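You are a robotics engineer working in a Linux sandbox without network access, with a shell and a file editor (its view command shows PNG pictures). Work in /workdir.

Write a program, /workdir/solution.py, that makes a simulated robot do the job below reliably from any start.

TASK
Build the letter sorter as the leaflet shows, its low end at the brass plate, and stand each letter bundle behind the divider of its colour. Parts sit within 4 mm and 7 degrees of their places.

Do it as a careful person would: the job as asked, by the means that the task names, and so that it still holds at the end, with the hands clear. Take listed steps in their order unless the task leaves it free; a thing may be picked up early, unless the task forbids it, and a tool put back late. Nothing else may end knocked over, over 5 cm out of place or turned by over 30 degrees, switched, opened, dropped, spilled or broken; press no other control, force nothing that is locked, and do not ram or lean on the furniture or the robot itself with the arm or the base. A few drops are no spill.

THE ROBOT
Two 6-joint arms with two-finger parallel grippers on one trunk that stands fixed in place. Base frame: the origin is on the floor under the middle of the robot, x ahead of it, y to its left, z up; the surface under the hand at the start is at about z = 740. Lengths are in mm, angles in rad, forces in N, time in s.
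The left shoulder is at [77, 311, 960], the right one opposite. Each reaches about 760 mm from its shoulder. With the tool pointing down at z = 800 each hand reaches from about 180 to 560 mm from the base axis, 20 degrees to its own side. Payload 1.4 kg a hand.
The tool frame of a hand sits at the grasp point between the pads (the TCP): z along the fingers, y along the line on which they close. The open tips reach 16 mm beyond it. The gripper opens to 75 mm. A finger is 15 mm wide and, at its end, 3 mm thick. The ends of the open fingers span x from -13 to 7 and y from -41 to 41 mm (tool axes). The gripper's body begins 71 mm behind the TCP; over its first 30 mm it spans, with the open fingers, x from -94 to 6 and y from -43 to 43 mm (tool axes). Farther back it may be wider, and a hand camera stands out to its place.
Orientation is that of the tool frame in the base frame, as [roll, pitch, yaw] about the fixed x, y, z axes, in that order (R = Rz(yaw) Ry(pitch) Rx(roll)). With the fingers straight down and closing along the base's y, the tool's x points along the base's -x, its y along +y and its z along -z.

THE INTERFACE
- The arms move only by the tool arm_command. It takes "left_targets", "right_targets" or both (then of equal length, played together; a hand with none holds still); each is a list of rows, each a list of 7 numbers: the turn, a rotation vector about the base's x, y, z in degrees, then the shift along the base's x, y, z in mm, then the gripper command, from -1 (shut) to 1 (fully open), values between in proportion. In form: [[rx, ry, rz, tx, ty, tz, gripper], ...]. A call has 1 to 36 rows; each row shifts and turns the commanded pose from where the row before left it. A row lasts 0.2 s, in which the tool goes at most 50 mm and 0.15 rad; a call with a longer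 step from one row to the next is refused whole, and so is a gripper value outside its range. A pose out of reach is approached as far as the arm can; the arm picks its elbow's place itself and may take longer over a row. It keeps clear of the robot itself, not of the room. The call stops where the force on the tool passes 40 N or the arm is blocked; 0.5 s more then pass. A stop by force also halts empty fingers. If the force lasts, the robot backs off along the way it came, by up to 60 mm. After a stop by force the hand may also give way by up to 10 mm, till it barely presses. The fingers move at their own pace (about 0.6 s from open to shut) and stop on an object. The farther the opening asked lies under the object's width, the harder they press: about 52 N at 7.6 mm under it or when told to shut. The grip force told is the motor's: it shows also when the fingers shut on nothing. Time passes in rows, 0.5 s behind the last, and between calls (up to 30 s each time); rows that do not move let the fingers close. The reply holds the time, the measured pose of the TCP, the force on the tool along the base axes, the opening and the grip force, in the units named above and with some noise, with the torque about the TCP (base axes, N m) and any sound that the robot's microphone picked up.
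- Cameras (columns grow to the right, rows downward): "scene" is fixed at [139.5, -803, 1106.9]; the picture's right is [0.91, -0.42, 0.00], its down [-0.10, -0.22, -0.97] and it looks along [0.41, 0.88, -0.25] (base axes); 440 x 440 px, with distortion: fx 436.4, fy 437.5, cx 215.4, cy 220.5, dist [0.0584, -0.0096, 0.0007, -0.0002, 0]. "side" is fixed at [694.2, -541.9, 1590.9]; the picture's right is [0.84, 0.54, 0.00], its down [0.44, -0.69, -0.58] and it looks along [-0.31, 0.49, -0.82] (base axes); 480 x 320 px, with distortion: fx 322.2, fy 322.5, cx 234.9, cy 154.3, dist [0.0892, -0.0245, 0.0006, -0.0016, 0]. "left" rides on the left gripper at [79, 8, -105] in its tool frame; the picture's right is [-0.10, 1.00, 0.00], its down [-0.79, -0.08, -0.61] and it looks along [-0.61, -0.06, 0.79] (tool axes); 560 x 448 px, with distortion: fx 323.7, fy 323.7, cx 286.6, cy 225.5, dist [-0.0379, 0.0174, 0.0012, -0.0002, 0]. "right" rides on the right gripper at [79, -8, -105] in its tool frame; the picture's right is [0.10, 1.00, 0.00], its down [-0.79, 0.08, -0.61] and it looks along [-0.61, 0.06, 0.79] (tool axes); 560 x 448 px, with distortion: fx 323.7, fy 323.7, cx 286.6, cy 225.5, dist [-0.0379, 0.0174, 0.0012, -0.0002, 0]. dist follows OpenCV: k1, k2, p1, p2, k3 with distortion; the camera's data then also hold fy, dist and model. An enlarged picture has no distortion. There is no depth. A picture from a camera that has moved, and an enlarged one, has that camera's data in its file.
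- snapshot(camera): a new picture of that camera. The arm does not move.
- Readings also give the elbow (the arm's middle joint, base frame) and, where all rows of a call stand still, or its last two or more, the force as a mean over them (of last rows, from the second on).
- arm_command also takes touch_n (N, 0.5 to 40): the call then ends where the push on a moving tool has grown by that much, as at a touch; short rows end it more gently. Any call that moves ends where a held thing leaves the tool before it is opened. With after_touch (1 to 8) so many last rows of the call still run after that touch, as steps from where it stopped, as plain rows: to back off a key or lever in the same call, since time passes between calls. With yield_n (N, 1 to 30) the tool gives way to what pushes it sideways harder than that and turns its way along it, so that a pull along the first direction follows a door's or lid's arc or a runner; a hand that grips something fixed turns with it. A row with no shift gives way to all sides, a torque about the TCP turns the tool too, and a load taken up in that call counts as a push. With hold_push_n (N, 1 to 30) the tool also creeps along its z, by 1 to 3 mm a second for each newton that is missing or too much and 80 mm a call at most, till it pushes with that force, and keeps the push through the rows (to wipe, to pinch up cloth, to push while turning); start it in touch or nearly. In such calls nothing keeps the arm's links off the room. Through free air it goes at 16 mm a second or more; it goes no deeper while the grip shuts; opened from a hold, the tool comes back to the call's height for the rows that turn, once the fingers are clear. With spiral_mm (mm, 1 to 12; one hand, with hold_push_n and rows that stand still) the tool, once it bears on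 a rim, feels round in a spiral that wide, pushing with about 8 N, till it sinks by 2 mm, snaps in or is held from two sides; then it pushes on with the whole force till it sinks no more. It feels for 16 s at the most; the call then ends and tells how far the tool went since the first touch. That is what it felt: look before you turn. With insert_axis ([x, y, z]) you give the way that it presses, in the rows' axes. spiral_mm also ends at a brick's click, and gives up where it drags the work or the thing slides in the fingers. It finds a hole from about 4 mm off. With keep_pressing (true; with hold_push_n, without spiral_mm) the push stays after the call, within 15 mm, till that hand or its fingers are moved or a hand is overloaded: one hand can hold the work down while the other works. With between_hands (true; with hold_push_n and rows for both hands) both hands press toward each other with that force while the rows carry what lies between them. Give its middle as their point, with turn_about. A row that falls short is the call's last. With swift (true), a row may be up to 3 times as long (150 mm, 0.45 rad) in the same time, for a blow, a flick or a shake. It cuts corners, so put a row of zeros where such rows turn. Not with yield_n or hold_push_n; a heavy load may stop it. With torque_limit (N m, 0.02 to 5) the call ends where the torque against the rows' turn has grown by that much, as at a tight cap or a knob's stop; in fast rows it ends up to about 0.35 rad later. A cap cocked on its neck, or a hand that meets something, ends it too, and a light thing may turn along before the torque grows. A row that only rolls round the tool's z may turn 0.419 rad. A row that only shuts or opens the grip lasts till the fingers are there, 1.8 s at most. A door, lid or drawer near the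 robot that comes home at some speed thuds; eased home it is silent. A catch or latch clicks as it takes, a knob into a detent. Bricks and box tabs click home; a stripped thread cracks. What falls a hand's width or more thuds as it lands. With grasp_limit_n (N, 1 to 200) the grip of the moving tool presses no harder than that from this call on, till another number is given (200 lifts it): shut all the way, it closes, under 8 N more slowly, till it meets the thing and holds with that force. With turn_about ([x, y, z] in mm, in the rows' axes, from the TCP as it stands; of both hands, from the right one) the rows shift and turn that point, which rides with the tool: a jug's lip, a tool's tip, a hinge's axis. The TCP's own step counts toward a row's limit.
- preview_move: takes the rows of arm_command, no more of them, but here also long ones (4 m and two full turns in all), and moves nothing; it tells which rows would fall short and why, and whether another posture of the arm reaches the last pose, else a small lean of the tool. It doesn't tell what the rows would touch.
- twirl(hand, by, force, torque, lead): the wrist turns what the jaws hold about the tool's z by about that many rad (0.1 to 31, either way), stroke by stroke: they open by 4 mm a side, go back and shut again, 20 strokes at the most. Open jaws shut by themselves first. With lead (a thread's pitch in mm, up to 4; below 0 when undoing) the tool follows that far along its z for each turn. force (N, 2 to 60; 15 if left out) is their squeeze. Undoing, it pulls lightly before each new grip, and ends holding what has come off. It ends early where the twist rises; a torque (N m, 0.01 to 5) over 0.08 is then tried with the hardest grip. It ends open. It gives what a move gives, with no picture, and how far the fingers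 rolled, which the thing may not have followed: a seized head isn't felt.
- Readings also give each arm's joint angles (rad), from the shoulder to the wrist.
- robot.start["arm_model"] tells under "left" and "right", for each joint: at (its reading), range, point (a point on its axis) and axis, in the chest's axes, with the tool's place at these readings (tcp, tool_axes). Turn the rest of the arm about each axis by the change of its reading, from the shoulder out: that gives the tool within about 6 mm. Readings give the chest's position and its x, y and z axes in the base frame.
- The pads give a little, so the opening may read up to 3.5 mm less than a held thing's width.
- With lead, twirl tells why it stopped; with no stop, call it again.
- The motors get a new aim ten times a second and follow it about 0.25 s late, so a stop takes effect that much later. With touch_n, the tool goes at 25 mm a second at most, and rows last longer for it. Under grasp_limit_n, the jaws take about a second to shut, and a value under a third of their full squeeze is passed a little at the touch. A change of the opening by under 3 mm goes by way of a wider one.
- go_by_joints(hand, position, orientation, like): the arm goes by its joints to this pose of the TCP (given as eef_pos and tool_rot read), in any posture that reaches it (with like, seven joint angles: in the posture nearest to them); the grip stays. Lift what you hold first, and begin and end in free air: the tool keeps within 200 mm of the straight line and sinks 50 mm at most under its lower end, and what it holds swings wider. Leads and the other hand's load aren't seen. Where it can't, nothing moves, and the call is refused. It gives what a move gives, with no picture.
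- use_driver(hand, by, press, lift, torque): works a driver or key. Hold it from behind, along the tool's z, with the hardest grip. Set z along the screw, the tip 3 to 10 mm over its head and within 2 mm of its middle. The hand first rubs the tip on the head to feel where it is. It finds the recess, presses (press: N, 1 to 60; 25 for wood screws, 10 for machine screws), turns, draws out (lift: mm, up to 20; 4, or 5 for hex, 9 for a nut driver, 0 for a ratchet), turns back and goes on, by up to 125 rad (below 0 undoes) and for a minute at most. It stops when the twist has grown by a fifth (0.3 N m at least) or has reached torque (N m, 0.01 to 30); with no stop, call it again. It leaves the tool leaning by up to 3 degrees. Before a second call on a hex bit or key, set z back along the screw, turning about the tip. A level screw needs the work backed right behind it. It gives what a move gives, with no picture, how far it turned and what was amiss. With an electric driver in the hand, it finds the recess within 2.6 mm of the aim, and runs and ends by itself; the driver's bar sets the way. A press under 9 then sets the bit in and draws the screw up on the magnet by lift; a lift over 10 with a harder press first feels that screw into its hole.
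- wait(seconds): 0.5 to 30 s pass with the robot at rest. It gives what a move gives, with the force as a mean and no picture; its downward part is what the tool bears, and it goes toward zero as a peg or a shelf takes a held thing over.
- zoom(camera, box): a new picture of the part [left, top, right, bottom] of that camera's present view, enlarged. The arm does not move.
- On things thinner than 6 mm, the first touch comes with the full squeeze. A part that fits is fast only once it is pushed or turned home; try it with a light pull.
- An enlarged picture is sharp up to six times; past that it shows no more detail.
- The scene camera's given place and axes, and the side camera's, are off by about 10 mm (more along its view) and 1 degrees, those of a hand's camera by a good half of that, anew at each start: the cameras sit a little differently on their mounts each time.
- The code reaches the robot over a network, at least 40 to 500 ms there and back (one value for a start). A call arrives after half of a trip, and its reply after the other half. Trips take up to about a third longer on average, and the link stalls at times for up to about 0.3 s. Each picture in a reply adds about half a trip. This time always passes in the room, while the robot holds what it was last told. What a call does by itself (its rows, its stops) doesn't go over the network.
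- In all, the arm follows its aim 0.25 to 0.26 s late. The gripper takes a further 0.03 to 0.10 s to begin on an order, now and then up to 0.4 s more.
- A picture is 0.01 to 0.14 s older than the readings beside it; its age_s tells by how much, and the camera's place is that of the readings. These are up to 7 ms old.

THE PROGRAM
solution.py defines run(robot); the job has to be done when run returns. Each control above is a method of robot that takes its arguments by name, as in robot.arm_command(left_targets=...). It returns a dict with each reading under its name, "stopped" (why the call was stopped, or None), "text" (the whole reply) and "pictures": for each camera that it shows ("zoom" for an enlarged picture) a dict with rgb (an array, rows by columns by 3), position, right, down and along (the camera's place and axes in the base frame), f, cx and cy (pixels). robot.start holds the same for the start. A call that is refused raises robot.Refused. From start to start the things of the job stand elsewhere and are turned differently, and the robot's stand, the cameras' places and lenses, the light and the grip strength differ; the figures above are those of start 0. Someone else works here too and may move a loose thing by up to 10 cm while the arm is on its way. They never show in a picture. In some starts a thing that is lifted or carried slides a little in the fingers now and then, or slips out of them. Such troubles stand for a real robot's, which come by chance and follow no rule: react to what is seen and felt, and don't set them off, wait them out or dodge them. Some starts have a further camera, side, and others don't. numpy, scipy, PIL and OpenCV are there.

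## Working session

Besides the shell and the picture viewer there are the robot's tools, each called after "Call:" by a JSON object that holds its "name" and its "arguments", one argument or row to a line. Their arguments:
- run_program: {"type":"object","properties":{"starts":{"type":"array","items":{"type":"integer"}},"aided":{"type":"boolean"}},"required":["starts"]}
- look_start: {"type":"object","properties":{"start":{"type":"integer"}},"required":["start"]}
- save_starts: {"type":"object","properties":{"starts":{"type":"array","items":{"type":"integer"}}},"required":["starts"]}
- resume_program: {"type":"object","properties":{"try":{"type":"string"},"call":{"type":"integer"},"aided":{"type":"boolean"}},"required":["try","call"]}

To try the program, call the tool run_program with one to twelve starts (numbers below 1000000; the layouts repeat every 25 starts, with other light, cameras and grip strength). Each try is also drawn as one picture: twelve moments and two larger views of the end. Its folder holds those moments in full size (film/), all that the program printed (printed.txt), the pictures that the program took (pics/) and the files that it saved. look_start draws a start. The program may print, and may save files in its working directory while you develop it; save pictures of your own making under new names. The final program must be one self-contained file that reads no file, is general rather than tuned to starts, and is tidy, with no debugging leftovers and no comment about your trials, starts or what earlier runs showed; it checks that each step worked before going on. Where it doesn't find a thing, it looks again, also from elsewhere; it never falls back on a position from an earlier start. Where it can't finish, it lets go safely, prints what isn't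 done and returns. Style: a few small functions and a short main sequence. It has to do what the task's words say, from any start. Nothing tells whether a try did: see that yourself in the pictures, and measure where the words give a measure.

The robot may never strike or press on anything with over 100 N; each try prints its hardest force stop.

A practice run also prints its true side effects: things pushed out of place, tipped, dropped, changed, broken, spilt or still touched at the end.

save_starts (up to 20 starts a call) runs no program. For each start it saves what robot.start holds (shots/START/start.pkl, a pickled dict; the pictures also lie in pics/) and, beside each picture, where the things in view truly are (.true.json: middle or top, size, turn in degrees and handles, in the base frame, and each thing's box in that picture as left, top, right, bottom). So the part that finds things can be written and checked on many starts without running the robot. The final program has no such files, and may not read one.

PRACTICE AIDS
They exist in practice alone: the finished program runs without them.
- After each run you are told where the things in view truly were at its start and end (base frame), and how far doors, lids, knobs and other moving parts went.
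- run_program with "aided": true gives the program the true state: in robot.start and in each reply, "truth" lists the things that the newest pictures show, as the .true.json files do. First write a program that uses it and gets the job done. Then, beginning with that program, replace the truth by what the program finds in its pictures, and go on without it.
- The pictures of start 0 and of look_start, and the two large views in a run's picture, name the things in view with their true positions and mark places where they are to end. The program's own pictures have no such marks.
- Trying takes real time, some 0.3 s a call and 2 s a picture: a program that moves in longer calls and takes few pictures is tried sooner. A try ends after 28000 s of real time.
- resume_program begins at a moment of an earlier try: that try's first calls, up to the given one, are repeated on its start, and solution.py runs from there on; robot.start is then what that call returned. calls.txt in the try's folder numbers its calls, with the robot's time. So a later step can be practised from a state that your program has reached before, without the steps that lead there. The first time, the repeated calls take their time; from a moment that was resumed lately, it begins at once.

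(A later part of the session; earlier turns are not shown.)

Call:
{"name": "run_program", "arguments": {
  "starts": [26,27,35,36,37,38,39,40,41,43,48,49],
  "aided": true
}}

```text
start 26: the program ran to its end; ended at 783 s after 427 calls; force stops 0; side effects: none; picture: runs/026_start26/film.png
truly, at the start (base frame, mm): sorter plinth middle [506.0, 22.0, 752.0], turned -76.0 degrees; stepped rail middle [584.0, 269.0, 797.0], turned -105.0 degrees; stepped rail middle [619.0, 259.0, 797.0], turned -105.0 degrees; green divider middle [512.0, 288.0, 794.0], turned -105.0 degrees; yellow divider middle [405.0, 318.0, 794.0], turned -105.0 degrees; red divider middle [548.0, 279.0, 794.0], turned -105.0 degrees; blue divider middle [441.0, 308.0, 794.0], turned -105.0 degrees; black divider middle [477.0, 298.0, 794.0], turned -105.0 degrees; green letter bundle middle [570.0, -282.0, 793.0], turned -109.0 degrees; yellow letter bundle middle [460.0, -244.0, 793.0], turned -109.0 degrees; red letter bundle middle [625.0, -301.0, 793.0], turned -109.0 degrees; blue letter bundle middle [515.0, -263.0, 793.0], turned -109.0 degrees; letter holder middle [542.0, -273.0, 753.0], turned -109.0 degrees; board holder middle [512.0, 288.0, 751.0], turned -105.0 degrees
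truly, at the end (base frame, mm): sorter plinth middle [403.0, 9.0, 752.0], turned -87.0 degrees; stepped rail middle [407.0, -41.0, 799.0], turned 3.0 degrees; stepped rail middle [401.0, 59.0, 799.0], turned 3.0 degrees; green divider middle [324.0, 4.0, 812.0], turned -87.0 degrees; yellow divider middle [363.0, 6.0, 826.0], turned -87.0 degrees; red divider middle [403.0, 8.0, 840.0], turned -87.0 degrees; blue divider middle [443.0, 11.0, 854.0], turned 93.0 degrees; black divider middle [485.0, 14.0, 868.0], turned 93.0 degrees; green letter bundle middle [343.0, 5.0, 851.0], turned -87.0 degrees; yellow letter bundle middle [382.0, 8.0, 865.0], turned -87.0 degrees; red letter bundle middle [423.0, 10.0, 879.0], turned -87.0 degrees; blue letter bundle middle [463.0, 13.0, 893.0], turned -87.0 degrees; board holder middle [512.0, 296.0, 751.0], turned -103.0 degrees; letter holder middle [540.0, -272.0, 753.0], turned -110.0 degrees
The sorter is built and filled.
calls 427 t 782.5 cpu 220

start 27: the program ran to its end; ended at 1072 s after 566 calls; force stops 0; side effects: none; picture: runs/026_start27/film.png
truly, at the start (base frame, mm): sorter plinth middle [535.0, -122.0, 752.0], turned -92.0 degrees; stepped rail middle [594.0, 127.0, 797.0], turned -106.0 degrees; stepped rail middle [630.0, 117.0, 797.0], turned -106.0 degrees; green divider middle [523.0, 148.0, 794.0], turned -106.0 degrees; yellow divider middle [417.0, 180.0, 794.0], turned -106.0 degrees; red divider middle [559.0, 138.0, 794.0], turned -106.0 degrees; blue divider middle [452.0, 169.0, 794.0], turned -106.0 degrees; black divider middle [488.0, 159.0, 794.0], turned -106.0 degrees; green letter bundle middle [578.0, -326.0, 793.0], turned -86.0 degrees; yellow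 letter bundle middle [463.0, -334.0, 793.0], turned -86.0 degrees; red letter bundle middle [636.0, -321.0, 793.0], turned -86.0 degrees; blue letter bundle middle [520.0, -330.0, 793.0], turned -86.0 degrees; letter holder middle [549.0, -328.0, 753.0], turned -86.0 degrees; board holder middle [523.0, 148.0, 751.0], turned -106.0 degrees
truly, at the end (base frame, mm): sorter plinth middle [441.0, -69.0, 752.0], turned -92.0 degrees; stepped rail middle [439.0, -119.0, 799.0], turned -2.0 degrees; stepped rail middle [443.0, -19.0, 799.0], turned -2.0 degrees; green divider middle [361.0, -66.0, 812.0], turned -92.0 degrees; yellow divider middle [401.0, -67.0, 826.0], turned -92.0 degrees; red divider middle [441.0, -69.0, 840.0], turned -92.0 degrees; blue divider middle [481.0, -70.0, 854.0], turned 88.0 degrees; black divider middle [521.0, -72.0, 868.0], turned -92.0 degrees; green letter bundle middle [380.0, -67.0, 851.0], turned -92.0 degrees; yellow letter bundle middle [420.0, -68.0, 865.0], turned -92.0 degrees; red letter bundle middle [461.0, -70.0, 879.0], turned 88.0 degrees; blue letter bundle middle [502.0, -71.0, 893.0], turned 88.0 degrees; board holder middle [536.0, 159.0, 751.0], turned -110.0 degrees; letter holder middle [557.0, -325.0, 753.0], turned -86.0 degrees
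The sorter is built and filled.
calls 566 t 1071.8 cpu 295

start 35: the program ran to its end; ended at 746 s after 355 calls; force stops 0; side effects: none; picture: runs/026_start35/film.png
truly, at the start (base frame, mm): sorter plinth middle [451.0, 5.0, 752.0], turned -113.0 degrees; stepped rail middle [488.0, 264.0, 797.0], turned -106.0 degrees; stepped rail middle [524.0, 254.0, 797.0], turned -106.0 degrees; green divider middle [417.0, 285.0, 794.0], turned -106.0 degrees; yellow divider middle [311.0, 315.0, 794.0], turned -106.0 degrees; red divider middle [453.0, 275.0, 794.0], turned -106.0 degrees; blue divider middle [346.0, 305.0, 794.0], turned -106.0 degrees; black divider middle [382.0, 295.0, 794.0], turned -106.0 degrees; green letter bundle middle [467.0, -289.0, 793.0], turned -111.0 degrees; yellow letter bundle middle [359.0, -248.0, 793.0], turned -111.0 degrees; red letter bundle middle [522.0, -309.0, 793.0], turned -111.0 degrees; blue letter bundle middle [413.0, -269.0, 793.0], turned -111.0 degrees; board holder middle [417.0, 285.0, 751.0], turned -106.0 degrees; letter holder middle [440.0, -279.0, 753.0], turned -111.0 degrees
truly, at the end (base frame, mm): sorter plinth middle [368.0, -13.0, 752.0], turned -104.0 degrees; stepped rail middle [356.0, -62.0, 799.0], turned -14.0 degrees; stepped rail middle [380.0, 36.0, 799.0], turned -14.0 degrees; green divider middle [291.0, 6.0, 812.0], turned -104.0 degrees; yellow divider middle [329.0, -3.0, 826.0], turned -104.0 degrees; red divider middle [368.0, -13.0, 840.0], turned -104.0 degrees; blue divider middle [407.0, -23.0, 854.0], turned -104.0 degrees; black divider middle [448.0, -32.0, 868.0], turned -104.0 degrees; green letter bundle middle [310.0, 3.0, 851.0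], turned -104.0 degrees; yellow letter bundle middle [348.0, -8.0, 865.0], turned -103.0 degrees; red letter bundle middle [389.0, -19.0, 879.0], turned -103.0 degrees; blue letter bundle middle [427.0, -28.0, 893.0], turned -104.0 degrees; letter holder middle [440.0, -279.0, 753.0], turned -111.0 degrees; board holder middle [417.0, 285.0, 751.0], turned -106.0 degrees
The sorter is built and filled.
calls 355 t 745.4 cpu 176

start 36: the program ran to its end; ended at 1051 s after 491 calls; force stops 0; side effects: none; picture: runs/026_start36/film.png
truly, at the start (base frame, mm): sorter plinth middle [517.0, -47.0, 752.0], turned -99.0 degrees; stepped rail middle [593.0, 224.0, 797.0], turned -106.0 degrees; stepped rail middle [629.0, 213.0, 797.0], turned -106.0 degrees; green divider middle [522.0, 244.0, 794.0], turned -106.0 degrees; yellow divider middle [415.0, 275.0, 794.0], turned -106.0 degrees; red divider middle [558.0, 234.0, 794.0], turned -106.0 degrees; blue divider middle [451.0, 265.0, 794.0], turned -106.0 degrees; black divider middle [486.0, 254.0, 794.0], turned -106.0 degrees; green letter bundle middle [546.0, -274.0, 793.0], turned -97.0 degrees; yellow letter bundle middle [431.0, -261.0, 793.0], turned -97.0 degrees; red letter bundle middle [604.0, -281.0, 793.0], turned -97.0 degrees; blue letter bundle middle [489.0, -268.0, 793.0], turned -97.0 degrees; letter holder middle [517.0, -271.0, 753.0], turned -97.0 degrees; board holder middle [522.0, 244.0, 751.0], turned -106.0 degrees
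truly, at the end (base frame, mm): sorter plinth middle [393.0, -35.0, 752.0], turned -89.0 degrees; stepped rail middle [395.0, -85.0, 799.0], turned 1.0 degrees; stepped rail middle [393.0, 15.0, 799.0], turned 1.0 degrees; green divider middle [313.0, -37.0, 812.0], turned -89.0 degrees; yellow divider middle [353.0, -35.0, 826.0], turned -89.0 degrees; red divider middle [393.0, -35.0, 840.0], turned -89.0 degrees; blue divider middle [433.0, -34.0, 854.0], turned -89.0 degrees; black divider middle [475.0, -34.0, 868.0], turned 91.0 degrees; green letter bundle middle [334.0, -36.0, 851.0], turned -89.0 degrees; yellow letter bundle middle [374.0, -35.0, 865.0], turned -89.0 degrees; red letter bundle middle [413.0, -35.0, 879.0], turned -89.0 degrees; blue letter bundle middle [454.0, -32.0, 893.0], turned -89.0 degrees; letter holder middle [527.0, -271.0, 753.0], turned -97.0 degrees; board holder middle [519.0, 238.0, 751.0], turned -106.0 degrees
The sorter is built and filled.
calls 491 t 1050.7 cpu 313

start 37: the program ran to its end; ended at 997 s after 516 calls; force stops 0; side effects: none; picture: runs/026_start37/film.png
truly, at the start (base frame, mm): sorter plinth middle [494.0, -69.0, 752.0], turned 179.0 degrees; stepped rail middle [652.0, 210.0, 797.0], turned -97.0 degrees; stepped rail middle [689.0, 205.0, 797.0], turned -97.0 degrees; green divider middle [579.0, 219.0, 794.0], turned -97.0 degrees; yellow divider middle [469.0, 232.0, 794.0], turned -97.0 degrees; red divider middle [616.0, 214.0, 794.0], turned -97.0 degrees; blue divider middle [505.0, 228.0, 794.0], turned -97.0 degrees; black divider middle [542.0, 223.0, 794.0], turned -97.0 degrees; green letter bundle middle [579.0, -292.0, 793.0], turned -75.0 degrees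; yellow letter bundle middle [467.0, -321.0, 793.0], turned -75.0 degrees; red letter bundle middle [635.0, -277.0, 793.0], turned -75.0 degrees; blue letter bundle middle [523.0, -307.0, 793.0], turned -75.0 degrees; letter holder middle [551.0, -299.0, 753.0], turned -75.0 degrees
truly, at the end (base frame, mm): sorter plinth middle [447.0, -87.0, 752.0], turned 170.0 degrees; stepped rail middle [398.0, -79.0, 799.0], turned -100.0 degrees; stepped rail middle [497.0, -96.0, 799.0], turned -100.0 degrees; green divider middle [461.0, -9.0, 812.0], turned 170.0 degrees; yellow divider middle [454.0, -48.0, 826.0], turned 170.0 degrees; red divider middle [447.0, -87.0, 840.0], turned 170.0 degrees; blue divider middle [441.0, -127.0, 854.0], turned -10.0 degrees; black divider middle [434.0, -166.0, 868.0], turned -10.0 degrees; green letter bundle middle [458.0, -28.0, 851.0], turned 170.0 degrees; yellow letter bundle middle [451.0, -67.0, 865.0], turned 171.0 degrees; red letter bundle middle [443.0, -106.0, 879.0], turned 171.0 degrees; blue letter bundle middle [438.0, -146.0, 893.0], turned 171.0 degrees; letter holder middle [551.0, -300.0, 753.0], turned -76.0 degrees; board holder middle [578.0, 212.0, 751.0], turned -94.0 degrees
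The sorter is built and filled.
calls 516 t 997.4 cpu 269

start 38: the program ran to its end; ended at 1094 s after 435 calls; force stops 0; side effects: none; picture: runs/026_start38/film.png
truly, at the start (base frame, mm): sorter plinth middle [486.0, -22.0, 752.0], turned 82.0 degrees; stepped rail middle [558.0, 233.0, 797.0], turned -93.0 degrees; stepped rail middle [595.0, 232.0, 797.0], turned -93.0 degrees; green divider middle [484.0, 237.0, 794.0], turned -93.0 degrees; yellow divider middle [373.0, 242.0, 794.0], turned -93.0 degrees; red divider middle [521.0, 235.0, 794.0], turned -93.0 degrees; blue divider middle [410.0, 240.0, 794.0], turned -93.0 degrees; black divider middle [447.0, 239.0, 794.0], turned -93.0 degrees; green letter bundle middle [565.0, -278.0, 793.0], turned -101.0 degrees; yellow letter bundle middle [452.0, -256.0, 793.0], turned -101.0 degrees; red letter bundle middle [622.0, -290.0, 793.0], turned -101.0 degrees; blue letter bundle middle [509.0, -267.0, 793.0], turned -101.0 degrees; board holder middle [484.0, 237.0, 751.0], turned -93.0 degrees; letter holder middle [537.0, -273.0, 753.0], turned -101.0 degrees
truly, at the end (base frame, mm): sorter plinth middle [394.0, -11.0, 752.0], turned 82.0 degrees; stepped rail middle [401.0, 38.0, 799.0], turned 172.0 degrees; stepped rail middle [386.0, -61.0, 799.0], turned 172.0 degrees; green divider middle [473.0, -23.0, 812.0], turned 82.0 degrees; yellow divider middle [433.0, -16.0, 826.0], turned 82.0 degrees; red divider middle [394.0, -11.0, 840.0], turned 82.0 degrees; blue divider middle [354.0, -6.0, 854.0], turned 82.0 degrees; black divider middle [315.0, 0.0, 868.0], turned 82.0 degrees; green letter bundle middle [454.0, -20.0, 851.0], turned 82.0 degrees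; yellow letter bundle middle [412.0, -15.0, 865.0], turned 83.0 degrees; red letter bundle middle [374.0, -8.0, 879.0], turned 82.0 degrees; blue letter bundle middle [334.0, -2.0, 893.0], turned 82.0 degrees; board holder middle [487.0, 243.0, 751.0], turned -94.0 degrees; letter holder middle [545.0, -273.0, 753.0], turned -102.0 degrees
The sorter is built and filled.
calls 435 t 1094.2 cpu 269

start 39: the program ran to its end; ended at 985 s after 443 calls; force stops 0; side effects: none; picture: runs/026_start39/film.png
truly, at the start (base frame, mm): sorter plinth middle [472.0, 1.0, 752.0], turned -98.0 degrees; stepped rail middle [584.0, 239.0, 797.0], turned -105.0 degrees; stepped rail middle [620.0, 230.0, 797.0], turned -105.0 degrees; green divider middle [512.0, 258.0, 794.0], turned -105.0 degrees; yellow divider middle [405.0, 287.0, 794.0], turned -105.0 degrees; red divider middle [548.0, 249.0, 794.0], turned -105.0 degrees; blue divider middle [441.0, 277.0, 794.0], turned -105.0 degrees; black divider middle [477.0, 268.0, 794.0], turned -105.0 degrees; green letter bundle middle [502.0, -246.0, 793.0], turned -79.0 degrees; yellow letter bundle middle [389.0, -268.0, 793.0], turned -79.0 degrees; red letter bundle middle [559.0, -234.0, 793.0], turned -79.0 degrees; blue letter bundle middle [446.0, -257.0, 793.0], turned -79.0 degrees; letter holder middle [474.0, -251.0, 753.0], turned -79.0 degrees; board holder middle [512.0, 258.0, 751.0], turned -105.0 degrees
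truly, at the end (base frame, mm): sorter plinth middle [400.0, 13.0, 752.0], turned -97.0 degrees; stepped rail middle [395.0, -37.0, 799.0], turned -7.0 degrees; stepped rail middle [407.0, 62.0, 799.0], turned -7.0 degrees; green divider middle [321.0, 22.0, 812.0], turned -97.0 degrees; yellow divider middle [361.0, 18.0, 826.0], turned -97.0 degrees; red divider middle [400.0, 12.0, 840.0], turned -97.0 degrees; blue divider middle [440.0, 8.0, 854.0], turned -97.0 degrees; black divider middle [480.0, 2.0, 868.0], turned -97.0 degrees; green letter bundle middle [341.0, 20.0, 851.0], turned -97.0 degrees; yellow letter bundle middle [380.0, 15.0, 865.0], turned -97.0 degrees; red letter bundle middle [420.0, 9.0, 879.0], turned 83.0 degrees; blue letter bundle middle [460.0, 5.0, 893.0], turned -97.0 degrees; letter holder middle [474.0, -251.0, 753.0], turned -79.0 degrees; board holder middle [516.0, 262.0, 751.0], turned -105.0 degrees
Trouble: the black divider has not gone in.
Trouble: the black divider has not gone in.
The sorter is built and filled.
calls 443 t 984.7 cpu 288

start 40: the program ran to its end; ended at 949 s after 470 calls; force stops 0; side effects: none; picture: runs/026_start40/film.png
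truly, at the start (base frame, mm): sorter plinth middle [532.0, -91.0, 752.0], turned -86.0 degrees; stepped rail middle [566.0, 176.0, 797.0], turned -98.0 degrees; stepped rail middle [603.0, 171.0, 797.0], turned -98.0 degrees; green divider middle [493.0, 186.0, 794.0], turned -98.0 degrees; yellow divider middle [383.0, 201.0, 794.0], turned -98.0 degrees; red divider middle [530.0, 181.0, 794.0], turned -98.0 degrees; blue divider middle [420.0, 196.0, 794.0], turned -98.0 degrees; black divider middle [456.0, 191.0, 794.0], turned -98.0 degrees; green letter bundle middle [555.0, -331.0, 793.0], turned -102.0 degrees; yellow letter bundle middle [441.0, -306.0, 793.0], turned -102.0 degrees; red letter bundle middle [611.0, -343.0, 793.0], turned -102.0 degrees; blue letter bundle middle [498.0, -319.0, 793.0], turned -102.0 degrees; letter holder middle [526.0, -325.0, 753.0], turned -102.0 degrees; board holder middle [493.0, 186.0, 751.0], turned -98.0 degrees
truly, at the end (base frame, mm): sorter plinth middle [400.0, -28.0, 752.0], turned -95.0 degrees; stepped rail middle [396.0, -78.0, 799.0], turned -5.0 degrees; stepped rail middle [404.0, 22.0, 799.0], turned -5.0 degrees; green divider middle [320.0, -21.0, 812.0], turned -95.0 degrees; yellow divider middle [360.0, -25.0, 826.0], turned -95.0 degrees; red divider middle [400.0, -28.0, 840.0], turned -95.0 degrees; blue divider middle [439.0, -32.0, 854.0], turned -95.0 degrees; black divider middle [479.0, -35.0, 868.0], turned -95.0 degrees; green letter bundle middle [339.0, -22.0, 851.0], turned -95.0 degrees; yellow letter bundle middle [379.0, -27.0, 865.0], turned -95.0 degrees; red letter bundle middle [421.0, -29.0, 879.0], turned -95.0 degrees; blue letter bundle middle [461.0, -34.0,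 893.0], turned -95.0 degrees; board holder middle [498.0, 182.0, 751.0], turned -98.0 degrees; letter holder middle [545.0, -332.0, 753.0], turned -103.0 degrees
Trouble: the first rail has not gone in.
The sorter is built and filled.
calls 470 t 949.2 cpu 235

start 41: the program ran to its end; ended at 948 s after 399 calls; force stops 0; side effects: none; picture: runs/026_start41/film.png
truly, at the start (base frame, mm): sorter plinth middle [500.0, -52.0, 752.0], turned -117.0 degrees; stepped rail middle [597.0, 233.0, 797.0], turned -81.0 degrees; stepped rail middle [634.0, 239.0, 797.0], turned -81.0 degrees; green divider middle [524.0, 221.0, 794.0], turned -81.0 degrees; yellow divider middle [415.0, 203.0, 794.0], turned -81.0 degrees; red divider middle [561.0, 227.0, 794.0], turned -81.0 degrees; blue divider middle [451.0, 209.0, 794.0], turned -81.0 degrees; black divider middle [488.0, 215.0, 794.0], turned -81.0 degrees; green letter bundle middle [471.0, -304.0, 793.0], turned -73.0 degrees; yellow letter bundle middle [361.0, -339.0, 793.0], turned -73.0 degrees; red letter bundle middle [527.0, -287.0, 793.0], turned -73.0 degrees; blue letter bundle middle [416.0, -321.0, 793.0], turned -73.0 degrees; letter holder middle [444.0, -313.0, 753.0], turned -73.0 degrees; board holder middle [524.0, 221.0, 751.0], turned -81.0 degrees
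truly, at the end (base frame, mm): sorter plinth middle [391.0, -22.0, 752.0], turned -87.0 degrees; stepped rail middle [393.0, -72.0, 799.0], turned 3.0 degrees; stepped rail middle [389.0, 28.0, 799.0], turned 3.0 degrees; green divider middle [311.0, -26.0, 812.0], turned -87.0 degrees; yellow divider middle [351.0, -24.0, 826.0], turned -87.0 degrees; red divider middle [391.0, -21.0, 840.0], turned -87.0 degrees; blue divider middle [431.0, -20.0, 854.0], turned -87.0 degrees; black divider middle [471.0, -17.0, 868.0], turned -87.0 degrees; green letter bundle middle [331.0, -25.0, 851.0], turned -87.0 degrees; yellow letter bundle middle [370.0, -23.0, 865.0], turned 93.0 degrees; red letter bundle middle [411.0, -21.0, 879.0], turned -88.0 degrees; blue letter bundle middle [450.0, -20.0, 893.0], turned 93.0 degrees; letter holder middle [444.0, -313.0, 753.0], turned -73.0 degrees; board holder middle [532.0, 222.0, 751.0], turned -83.0 degrees
The sorter is built and filled.
calls 399 t 947.4 cpu 263

start 43: the program ran to its end; ended at 701 s after 339 calls; force stops 0; side effects: none; picture: runs/026_start43/film.png
truly, at the start (base frame, mm): sorter plinth middle [462.0, -52.0, 752.0], turned -167.0 degrees; stepped rail middle [501.0, 220.0, 797.0], turned -84.0 degrees; stepped rail middle [538.0, 223.0, 797.0], turned -84.0 degrees; green divider middle [427.0, 213.0, 794.0], turned -84.0 degrees; yellow divider middle [317.0, 202.0, 794.0], turned -84.0 degrees; red divider middle [464.0, 216.0, 794.0], turned -84.0 degrees; blue divider middle [354.0, 205.0, 794.0], turned -84.0 degrees; black divider middle [390.0, 209.0, 794.0], turned -84.0 degrees; green letter bundle middle [453.0, -284.0, 793.0], turned -93.0 degrees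; yellow letter bundle middle [338.0, -278.0, 793.0], turned -93.0 degrees; red letter bundle middle [511.0, -287.0, 793.0], turned -93.0 degrees; blue letter bundle middle [396.0, -281.0, 793.0], turned -93.0 degrees; board holder middle [427.0, 213.0, 751.0], turned -84.0 degrees; letter holder middle [425.0, -282.0, 753.0], turned -93.0 degrees; sorter leaflet middle [729.0, -175.0, 873.0], turned -99.0 degrees
truly, at the end (base frame, mm): sorter plinth middle [353.0, -40.0, 752.0], turned -177.0 degrees; stepped rail middle [303.0, -43.0, 799.0], turned -87.0 degrees; stepped rail middle [403.0, -38.0, 799.0], turned -87.0 degrees; green divider middle [349.0, 39.0, 812.0], turned -177.0 degrees; yellow divider middle [351.0, 0.0, 826.0], turned -177.0 degrees; red divider middle [353.0, -41.0, 840.0], turned -177.0 degrees; blue divider middle [355.0, -80.0, 854.0], turned 3.0 degrees; black divider middle [357.0, -120.0, 868.0], turned -178.0 degrees; green letter bundle middle [350.0, 20.0, 851.0], turned -177.0 degrees; yellow letter bundle middle [353.0, -19.0, 865.0], turned -177.0 degrees; red letter bundle middle [355.0, -59.0, 879.0], turned -177.0 degrees; blue letter bundle middle [355.0, -99.0, 893.0], turned -177.0 degrees; board holder middle [427.0, 213.0, 751.0], turned -84.0 degrees; letter holder middle [425.0, -282.0, 753.0], turned -93.0 degrees
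The sorter is built and filled.
calls 339 t 701.4 cpu 237

start 48: the program ran to its end; ended at 1171 s after 497 calls; force stops 0; side effects: none; picture: runs/026_start48/film.png
truly, at the start (base frame, mm): sorter plinth middle [589.0, -65.0, 752.0], turned 82.0 degrees; stepped rail middle [604.0, 219.0, 797.0], turned -103.0 degrees; stepped rail middle [640.0, 211.0, 797.0], turned -103.0 degrees; green divider middle [532.0, 236.0, 794.0], turned -103.0 degrees; yellow divider middle [424.0, 261.0, 794.0], turned -103.0 degrees; red divider middle [568.0, 227.0, 794.0], turned -103.0 degrees; blue divider middle [460.0, 253.0, 794.0], turned -103.0 degrees; black divider middle [496.0, 244.0, 794.0], turned -103.0 degrees; green letter bundle middle [549.0, -320.0, 793.0], turned -89.0 degrees; yellow letter bundle middle [433.0, -322.0, 793.0], turned -89.0 degrees; red letter bundle middle [607.0, -319.0, 793.0], turned -89.0 degrees; blue letter bundle middle [491.0, -321.0, 793.0], turned -89.0 degrees; letter holder middle [520.0, -321.0, 753.0], turned -89.0 degrees; board holder middle [532.0, 236.0, 751.0], turned -103.0 degrees
truly, at the end (base frame, mm): sorter plinth middle [439.0, -39.0, 752.0], turned 91.0 degrees; stepped rail middle [438.0, 11.0, 799.0], turned -179.0 degrees; stepped rail middle [439.0, -89.0, 799.0], turned -179.0 degrees; green divider middle [518.0, -38.0, 812.0], turned 91.0 degrees; yellow divider middle [479.0, -38.0, 826.0], turned 91.0 degrees; red divider middle [439.0, -39.0, 840.0], turned 91.0 degrees; blue divider middle [399.0, -40.0, 854.0], turned 91.0 degrees; black divider middle [359.0, -39.0, 868.0], turned 91.0 degrees; green letter bundle middle [499.0, -36.0, 851.0], turned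 91.0 degrees; yellow letter bundle middle [459.0, -38.0, 865.0], turned 91.0 degrees; red letter bundle middle [416.0, -39.0, 879.0], turned 91.0 degrees; blue letter bundle middle [377.0, -39.0, 893.0], turned 91.0 degrees; board holder middle [547.0, 251.0, 751.0], turned -108.0 degrees; letter holder middle [516.0, -321.0, 753.0], turned -90.0 degrees
Trouble: the yellow divider is not seen in the hand.
Trouble: the yellow divider is not seen in the hand.
Trouble: the yellow divider is not seen in the hand.
Trouble: the yellow divider is not seen in the hand.
Trouble: the plinth is not where it was.
Trouble: the plinth cannot be found.
Trouble: the plinth is not where it was.
The sorter is built and filled.
calls 497 t 1170.6 cpu 332

start 49: the program ran to its end; ended at 806 s after 355 calls; force stops 0; side effects: none; picture: runs/026_start49/film.png
truly, at the start (base frame, mm): sorter plinth middle [545.0, -69.0, 752.0], turned -170.0 degrees; stepped rail middle [522.0, 195.0, 797.0], turned -92.0 degrees; stepped rail middle [559.0, 193.0, 797.0], turned -92.0 degrees; green divider middle [448.0, 198.0, 794.0], turned -92.0 degrees; yellow divider middle [338.0, 203.0, 794.0], turned -92.0 degrees; red divider middle [485.0, 197.0, 794.0], turned -92.0 degrees; blue divider middle [375.0, 201.0, 794.0], turned -92.0 degrees; black divider middle [411.0, 200.0, 794.0], turned -92.0 degrees; green letter bundle middle [494.0, -303.0, 793.0], turned -86.0 degrees; yellow letter bundle middle [378.0, -311.0, 793.0], turned -86.0 degrees; red letter bundle middle [552.0, -299.0, 793.0], turned -86.0 degrees; blue letter bundle middle [436.0, -307.0, 793.0], turned -86.0 degrees; board holder middle [448.0, 198.0, 751.0], turned -92.0 degrees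; letter holder middle [465.0, -305.0, 753.0], turned -86.0 degrees
truly, at the end (base frame, mm): sorter plinth middle [375.0, -54.0, 752.0], turned 180.0 degrees; stepped rail middle [325.0, -54.0, 799.0], turned -90.0 degrees; stepped rail middle [426.0, -54.0, 799.0], turned -90.0 degrees; green divider middle [375.0, 26.0, 812.0], turned -180.0 degrees; yellow divider middle [375.0, -14.0, 826.0], turned 0.0 degrees; red divider middle [375.0, -54.0, 840.0], turned -180.0 degrees; blue divider middle [376.0, -94.0, 854.0], turned 0.0 degrees; black divider middle [376.0, -134.0, 868.0], turned 0.0 degrees; green letter bundle middle [376.0, 6.0, 851.0], turned -180.0 degrees; yellow letter bundle middle [376.0, -33.0, 865.0], turned -180.0 degrees; red letter bundle middle [376.0, -73.0, 879.0], turned -180.0 degrees; blue letter bundle middle [375.0, -114.0, 893.0], turned -180.0 degrees; board holder middle [449.0, 198.0, 751.0], turned -92.0 degrees; letter holder middle [465.0, -305.0, 753.0], turned -86.0 degrees
DROP 210 [('yellow divider', array([345., 196., 832.]))] stopped in row 12 
Trouble: the left hand was stopped in row 12 (left hand): the held thing left the tool.
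The sorter is built and filled.
calls 355 t 805.7 cpu 218
```

```bash
cd /workdir; ls runs/026_start48 | grep -v -e '^ov_' -e '^st_'; grep -v -e ' follow ' -e ' grip ' runs/026_start48/log.txt | cut -c1-190 | awk '/build yellow divider/{f=1} f' | head -70
```

```text
calls.txt
film
film.png
log.txt
pics
printed.txt
solution.py
255  545  build yellow divider
255  545   slide board holder [0 0 0 50 -45 0]
256  552    take left yellow divider x 0 lean 0
257  552     sight l board 0.81 (8 8) e [-0.5 -2 0.1 2.6 2.1 -0.6] err [5.9 0.1] -0.8
259  556     sight l board 0.68 (7 5) e [-0.6 -1.5 0.1 1.8 2 0.3] err [2.7 0.6] -0.6
261  561    take width 3.0 off [-0.1 0.3 0.3 0.9 -0.2 1.2]
272  580    let_go
275  585    sight l board 0.77 (7 8) e [-0.6 -1.4 0.1 1.4 1.9 -0.7] err [2.9 1.8] -0.8
275  585   slide dragged [12.4 19.7 0]
275  585   plinth_slide None
278  604   take left yellow divider x 22 lean 30
279  604    sight l board 0.79 (7 9) e [-1.6 -2.4 0.1 2.5 1 -1.3] err [2.3 -3.6] -0.3
281  608    sight l board 0.79 (7 9) e [-0.9 -2.4 0.1 2.5 1.7 -0.5] err [1.3 2.1] -0.4
283  610    sight l board 0.81 (7 9) e [-0.7 -2.5 0.1 2.5 1.8 -0.9] err [1.2 2.4] -0.4
285  615   take width 3.3 off [-0.1 0.2 0.1 2.7 -1.7 1.8]
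287  617   sight r plinth 0.83 (9 8 6 9 9 8 4) e [0.5 -1.3 -0.3 0.2 1.6 3.4] err [1.7 1.4] -0.3
287  617   put yellow divider
290  628    sight r plinth 0.85 (9 8 7 9 9 9 4) e [0.5 -1.4 -0.3 0.2 1.6 3.3] err [2 1.6] -0.3
291  628    !! watch the yellow divider is not seen in the hand
291  628    !! put the yellow divider is not seen in the hand
291  628   !! build the yellow divider is not seen in the hand
291  628  recover
291  628  build yellow divider
291  628   plinth_slide None
293  638   sight r plinth 0.83 (9 8 6 9 9 8 5) e [0.5 -1.4 -0.3 0.3 1.6 3.1] err [2.9 0.5] -0.5
293  638   put yellow divider
295  642    sight r plinth 0.84 (9 8 7 9 9 8 4) e [0.5 -1.3 -0.3 0.2 1.6 3.1] err [2.5 0.6] -0.5
296  642    !! watch the yellow divider is not seen in the hand
296  642    !! put the yellow divider is not seen in the hand
296  642   !! build the yellow divider is not seen in the hand
296  642  recover
296  642  build yellow divider
296  642   plinth_slide None
298  653   sight r plinth 0.80 (9 8 6 8 9 6 5) e [0.5 -1.4 -0.3 0.3 1.6 3.1] err [2.7 1.1] -0.4
298  653   put yellow divider
300  657    sight r plinth 0.80 (9 8 7 9 9 7 4) e [0.5 -1.4 -0.3 0.2 1.6 3.2] err [2.4 1.4] -0.4
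301  657    !! watch the yellow divider is not seen in the hand
301  657    !! put the yellow divider is not seen in the hand
301  657   !! build the yellow divider is not seen in the hand
301  657  recover
301  657  build yellow divider
301  657   plinth_slide None
303  667   sight r plinth 0.84 (9 8 6 9 9 8 5) e [0.5 -1.4 -0.3 0.3 1.6 3.1] err [3 0.8] -0.4
303  667   put yellow divider
305  672    sight r plinth 0.84 (9 8 7 9 9 8 4) e [0.5 -1.4 -0.3 0.2 1.6 3] err [2.6 0.7] -0.4
306  672    !! watch the yellow divider is not seen in the hand
306  672    !! put the yellow divider is not seen in the hand
306  672   !! build the yellow divider is not seen in the hand
306  672  recover
306  672  build yellow divider
306  672   plinth_slide None
308  682   sight r plinth 0.86 (9 8 5 9 9 8 6) e [0.5 -1.3 -0.3 0.2 1.6 3.5] err [1.8 1.6] -0.3
308  682   put yellow divider
310  687    sight r plinth 0.89 (9 8 7 9 9 9 6) e [0.5 -1.3 -0.3 0.2 1.6 3.3] err [1.6 1.9] -0.3
311  687    watch 0.79 0.55 off [-5.5 -17.8 2 20.7 3.4 142.1] hold [2.1 -0.4 0.4 -2.3 1.4 3.4] err [1.2 -2.4 -0.3] yaw 0.9 tilt 18
313  694    sight r plinth 0.95 (9 8 8 9 9 9 8) e [0.5 -1.3 -0.3 0.2 1.6 3.2] err [1.5 1.8] -0.3
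314  694    watch 0.88 0.62 off [-0.6 0 -1.9 -6.3 5.6 67.8] hold [2.8 -1.7 0.9 0.4 0.9 3.3] err [0.3 -1.1 -0.2] yaw 0.1 tilt 1
316  700    sight r plinth 0.95 (9 8 7 9 9 9 8) e [0.5 -1.3 -0.3 0.2 1.6 3.3] err [1.5 1.7] -0.3
317  700    watch 0.87 0.62 off [0.5 0.2 -0.6 -0.4 0.4 65.9] hold [2.7 -2.8 1.2 -0.2 0.4 6.6] err [-0.6 -1 -0.1] yaw 0.4 tilt 0
319  706    sight r plinth 0.96 (9 8 9 9 9 9 9) e [0.5 -1.3 -0.3 0.2 1.6 3.2] err [1.6 1.7] -0.3
320  706    watch 0.87 0.64 off [-0.2 -0.1 0.2 0.2 0.3 46] hold [2.9 -1.7 1.4 -0.3 0.2 7.3] err [-1.2 0.5 1] yaw 0.2 tilt 0
322  713    sight r plinth 0.96 (9 9 9 9 9 9 9) e [0.5 -1.3 -0.3 0.2 1.6 3.3] err [1.6 1.3] -0.3
323  713    watch 0.86 0.73 off [-0.3 0.1 0.4 -0.7 0.9 1.7] hold [2.9 -2.4 1.3 -0.8 0.6 5.4] err [-1 1.1 1.7] yaw 0.4 tilt 0
323  713    let_go
326  722   sight r plinth 0.95 (9 8 9 9 9 9 9 9) e [0.5 -1.3 -0.3 0.2 1.6 3.2] err [1.6 1.3] -0.3
326  722  build red bundle
326  722   slide letter holder [0 0 0 -70 0 0]
329  738    take right yellow bundle x 0 lean 0
330  738     sight r letter 0.96 (9 9 9 9 9) e [-0.1 -1.2 -0.3 0 0.7 2.6] err [0.5 -1.7] -0.1
332  742     sight r letter 0.94 (9 8 8 9 9) e [0.1 -1.1 -0.3 -0.1 0.9 2.2] err [0.4 -0.4] -0.1
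```

```bash
cd /workdir; cat dev/ov.py; python3 dev/ov.py runs/026_start48 290,p291,311,p301
```

```text
import sys,glob,os; sys.path.insert(0,'/workdir/dev')
from vt import *
d=sys.argv[1]
if not os.path.isdir(d): d=sorted(glob.glob('/workdir/runs/*_start'+d))[-1]
fs=[]
for k in sys.argv[2].split(','):
    fs+=sorted(glob.glob(d+'/ov_%03d_*'%int(k))) if k.isdigit() else [pic_of(d,int(k[1:]))]
if os.path.exists('/workdir/dev/a.png'): os.remove('/workdir/dev/a.png')
n=len(fs);mont(fs,'/workdir/dev/a.png',cols=1 if n==1 else 2 if n<5 else 3,**(dict(W=840,H=672) if n<3 else dict(W=700,H=560) if n<5 else {}))
```

View /workdir/dev/a.png

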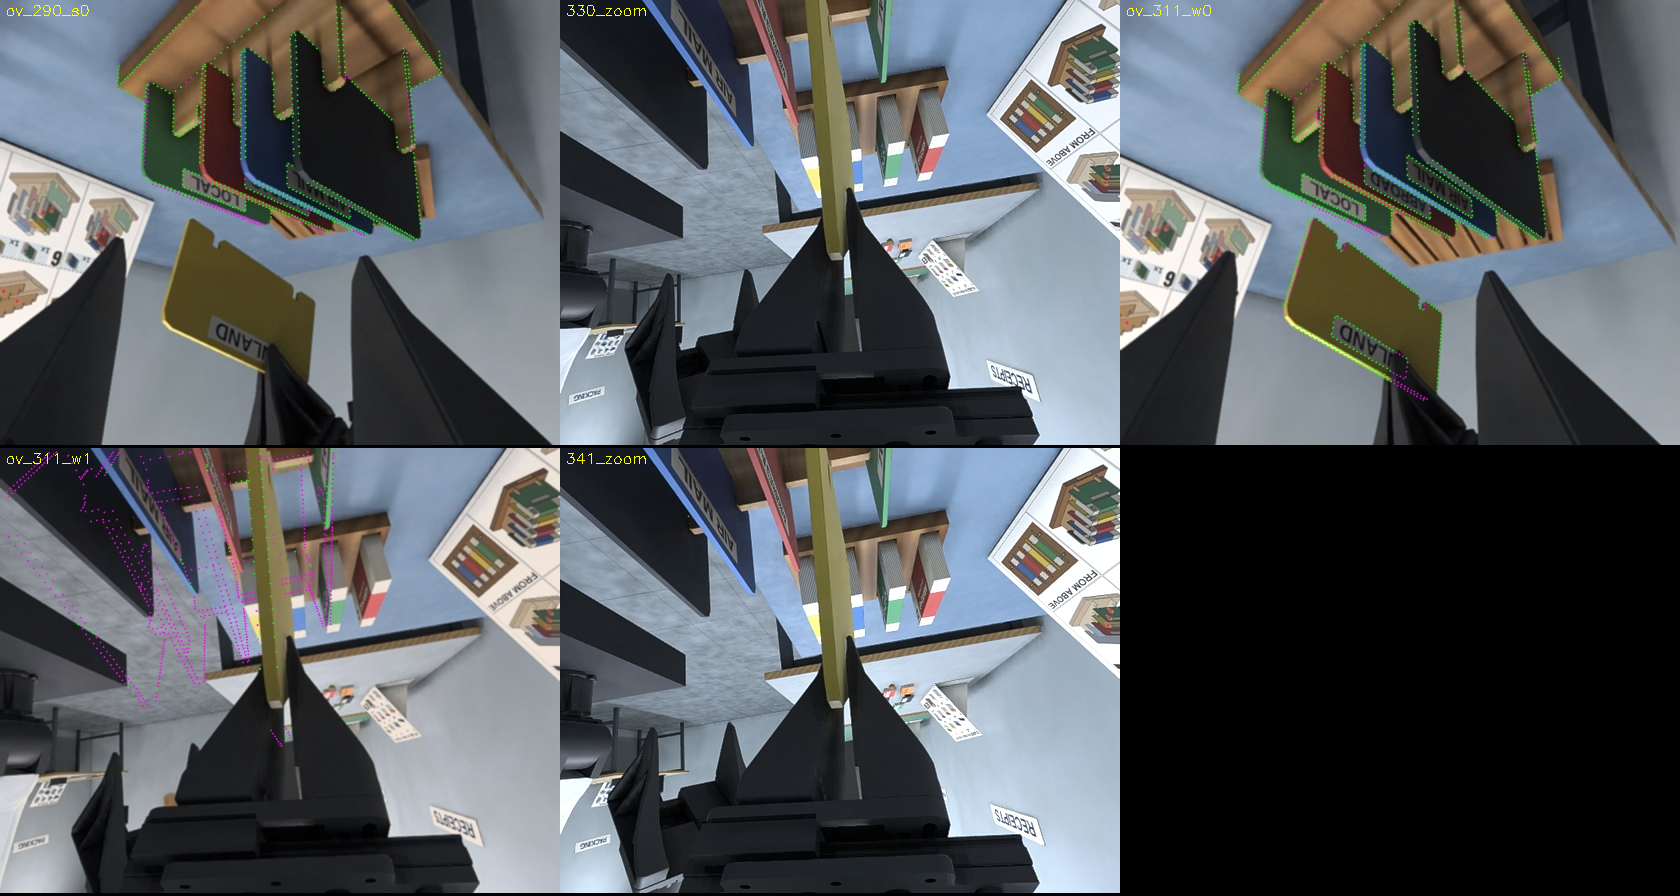

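```bash
cd /workdir; python3 dev/ov.py runs/026_start48 317; grep -h ' watch ' runs/026_start*/log.txt | grep -v '!!' | awk '{print $5}' | sort -n | awk '{a[NR]=$1} END{print NR, a[1], a[int(NR*.01)], a[int(NR*.05)], a[int(NR*.25)], a[int(NR/2)]}'; grep -v -e ' follow ' -e ' grip ' runs/026_start48/log.txt | grep -B12 -A12 'cannot be found' | cut -c1-190 | head -60
```

```text
701 0.53 0.64 0.79 0.85 0.88
345  777   take right red bundle x -22 lean 10
346  777    sight r letter 0.81 (4 8 8 9 9) e [0.2 -1.6 -0.3 0.6 1.1 2.8] err [4.4 -0.1] -0.6
348  782    sight r letter 0.88 (8 9 8 8 6) e [0.4 -1.3 -0.3 0.1 1.4 1.6] err [1.1 1] -0.5
350  784    sight r letter 0.80 (4 9 8 8 7) e [0.4 -1.2 -0.3 -0.1 1.4 1] err [1.2 1.6] -0.4
352  789   take width 21.4 off [0.1 0.1 0.2 0.5 -0.9 -1.4]
354  792   lost 0.07 err [1.6 1.3] -0.3
354  792   !! sight the plinth is not where it was
354  792   !! build the plinth is not where it was
354  792  recover
358  804   search plinth False [440.6 -37.7] 91 err [1.6 1.3] -0.3 shares 0.08 0.09 0.41 0.30 0.08 0.30
360  819   search plinth False [440.6 -37.7] 91 err [1.6 1.3] -0.3 shares 0.09 0.04 0.08 0.11 0.33 0.08
362  834   search plinth False [440.6 -37.7] 91 err [1.6 1.3] -0.3 shares 0.11 0.12 0.05 0.05 0.06 0.09
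362  834   !! recover the plinth cannot be found
362  834  recover
362  834  build red bundle
362  834   plinth_slide None
364  849   lost 0.08 err [1.6 1.3] -0.3
364  849   !! sight the plinth is not where it was
364  849   !! build the plinth is not where it was
364  849  recover
368  857   search plinth True [432 -76] 90 err [-7 -37] -0.8 shares 0.09 0.29 0.74 0.30 0.13 0.09
368  857  build red bundle
368  857   plinth_slide None
370  873   sight l plinth 0.74 (8 5 8 8 9 6 3 6) e [-0.9 -1 0.4 -7 -39.4 3.5] err [-1.9 -39] -0.2
370  873   put red bundle
```

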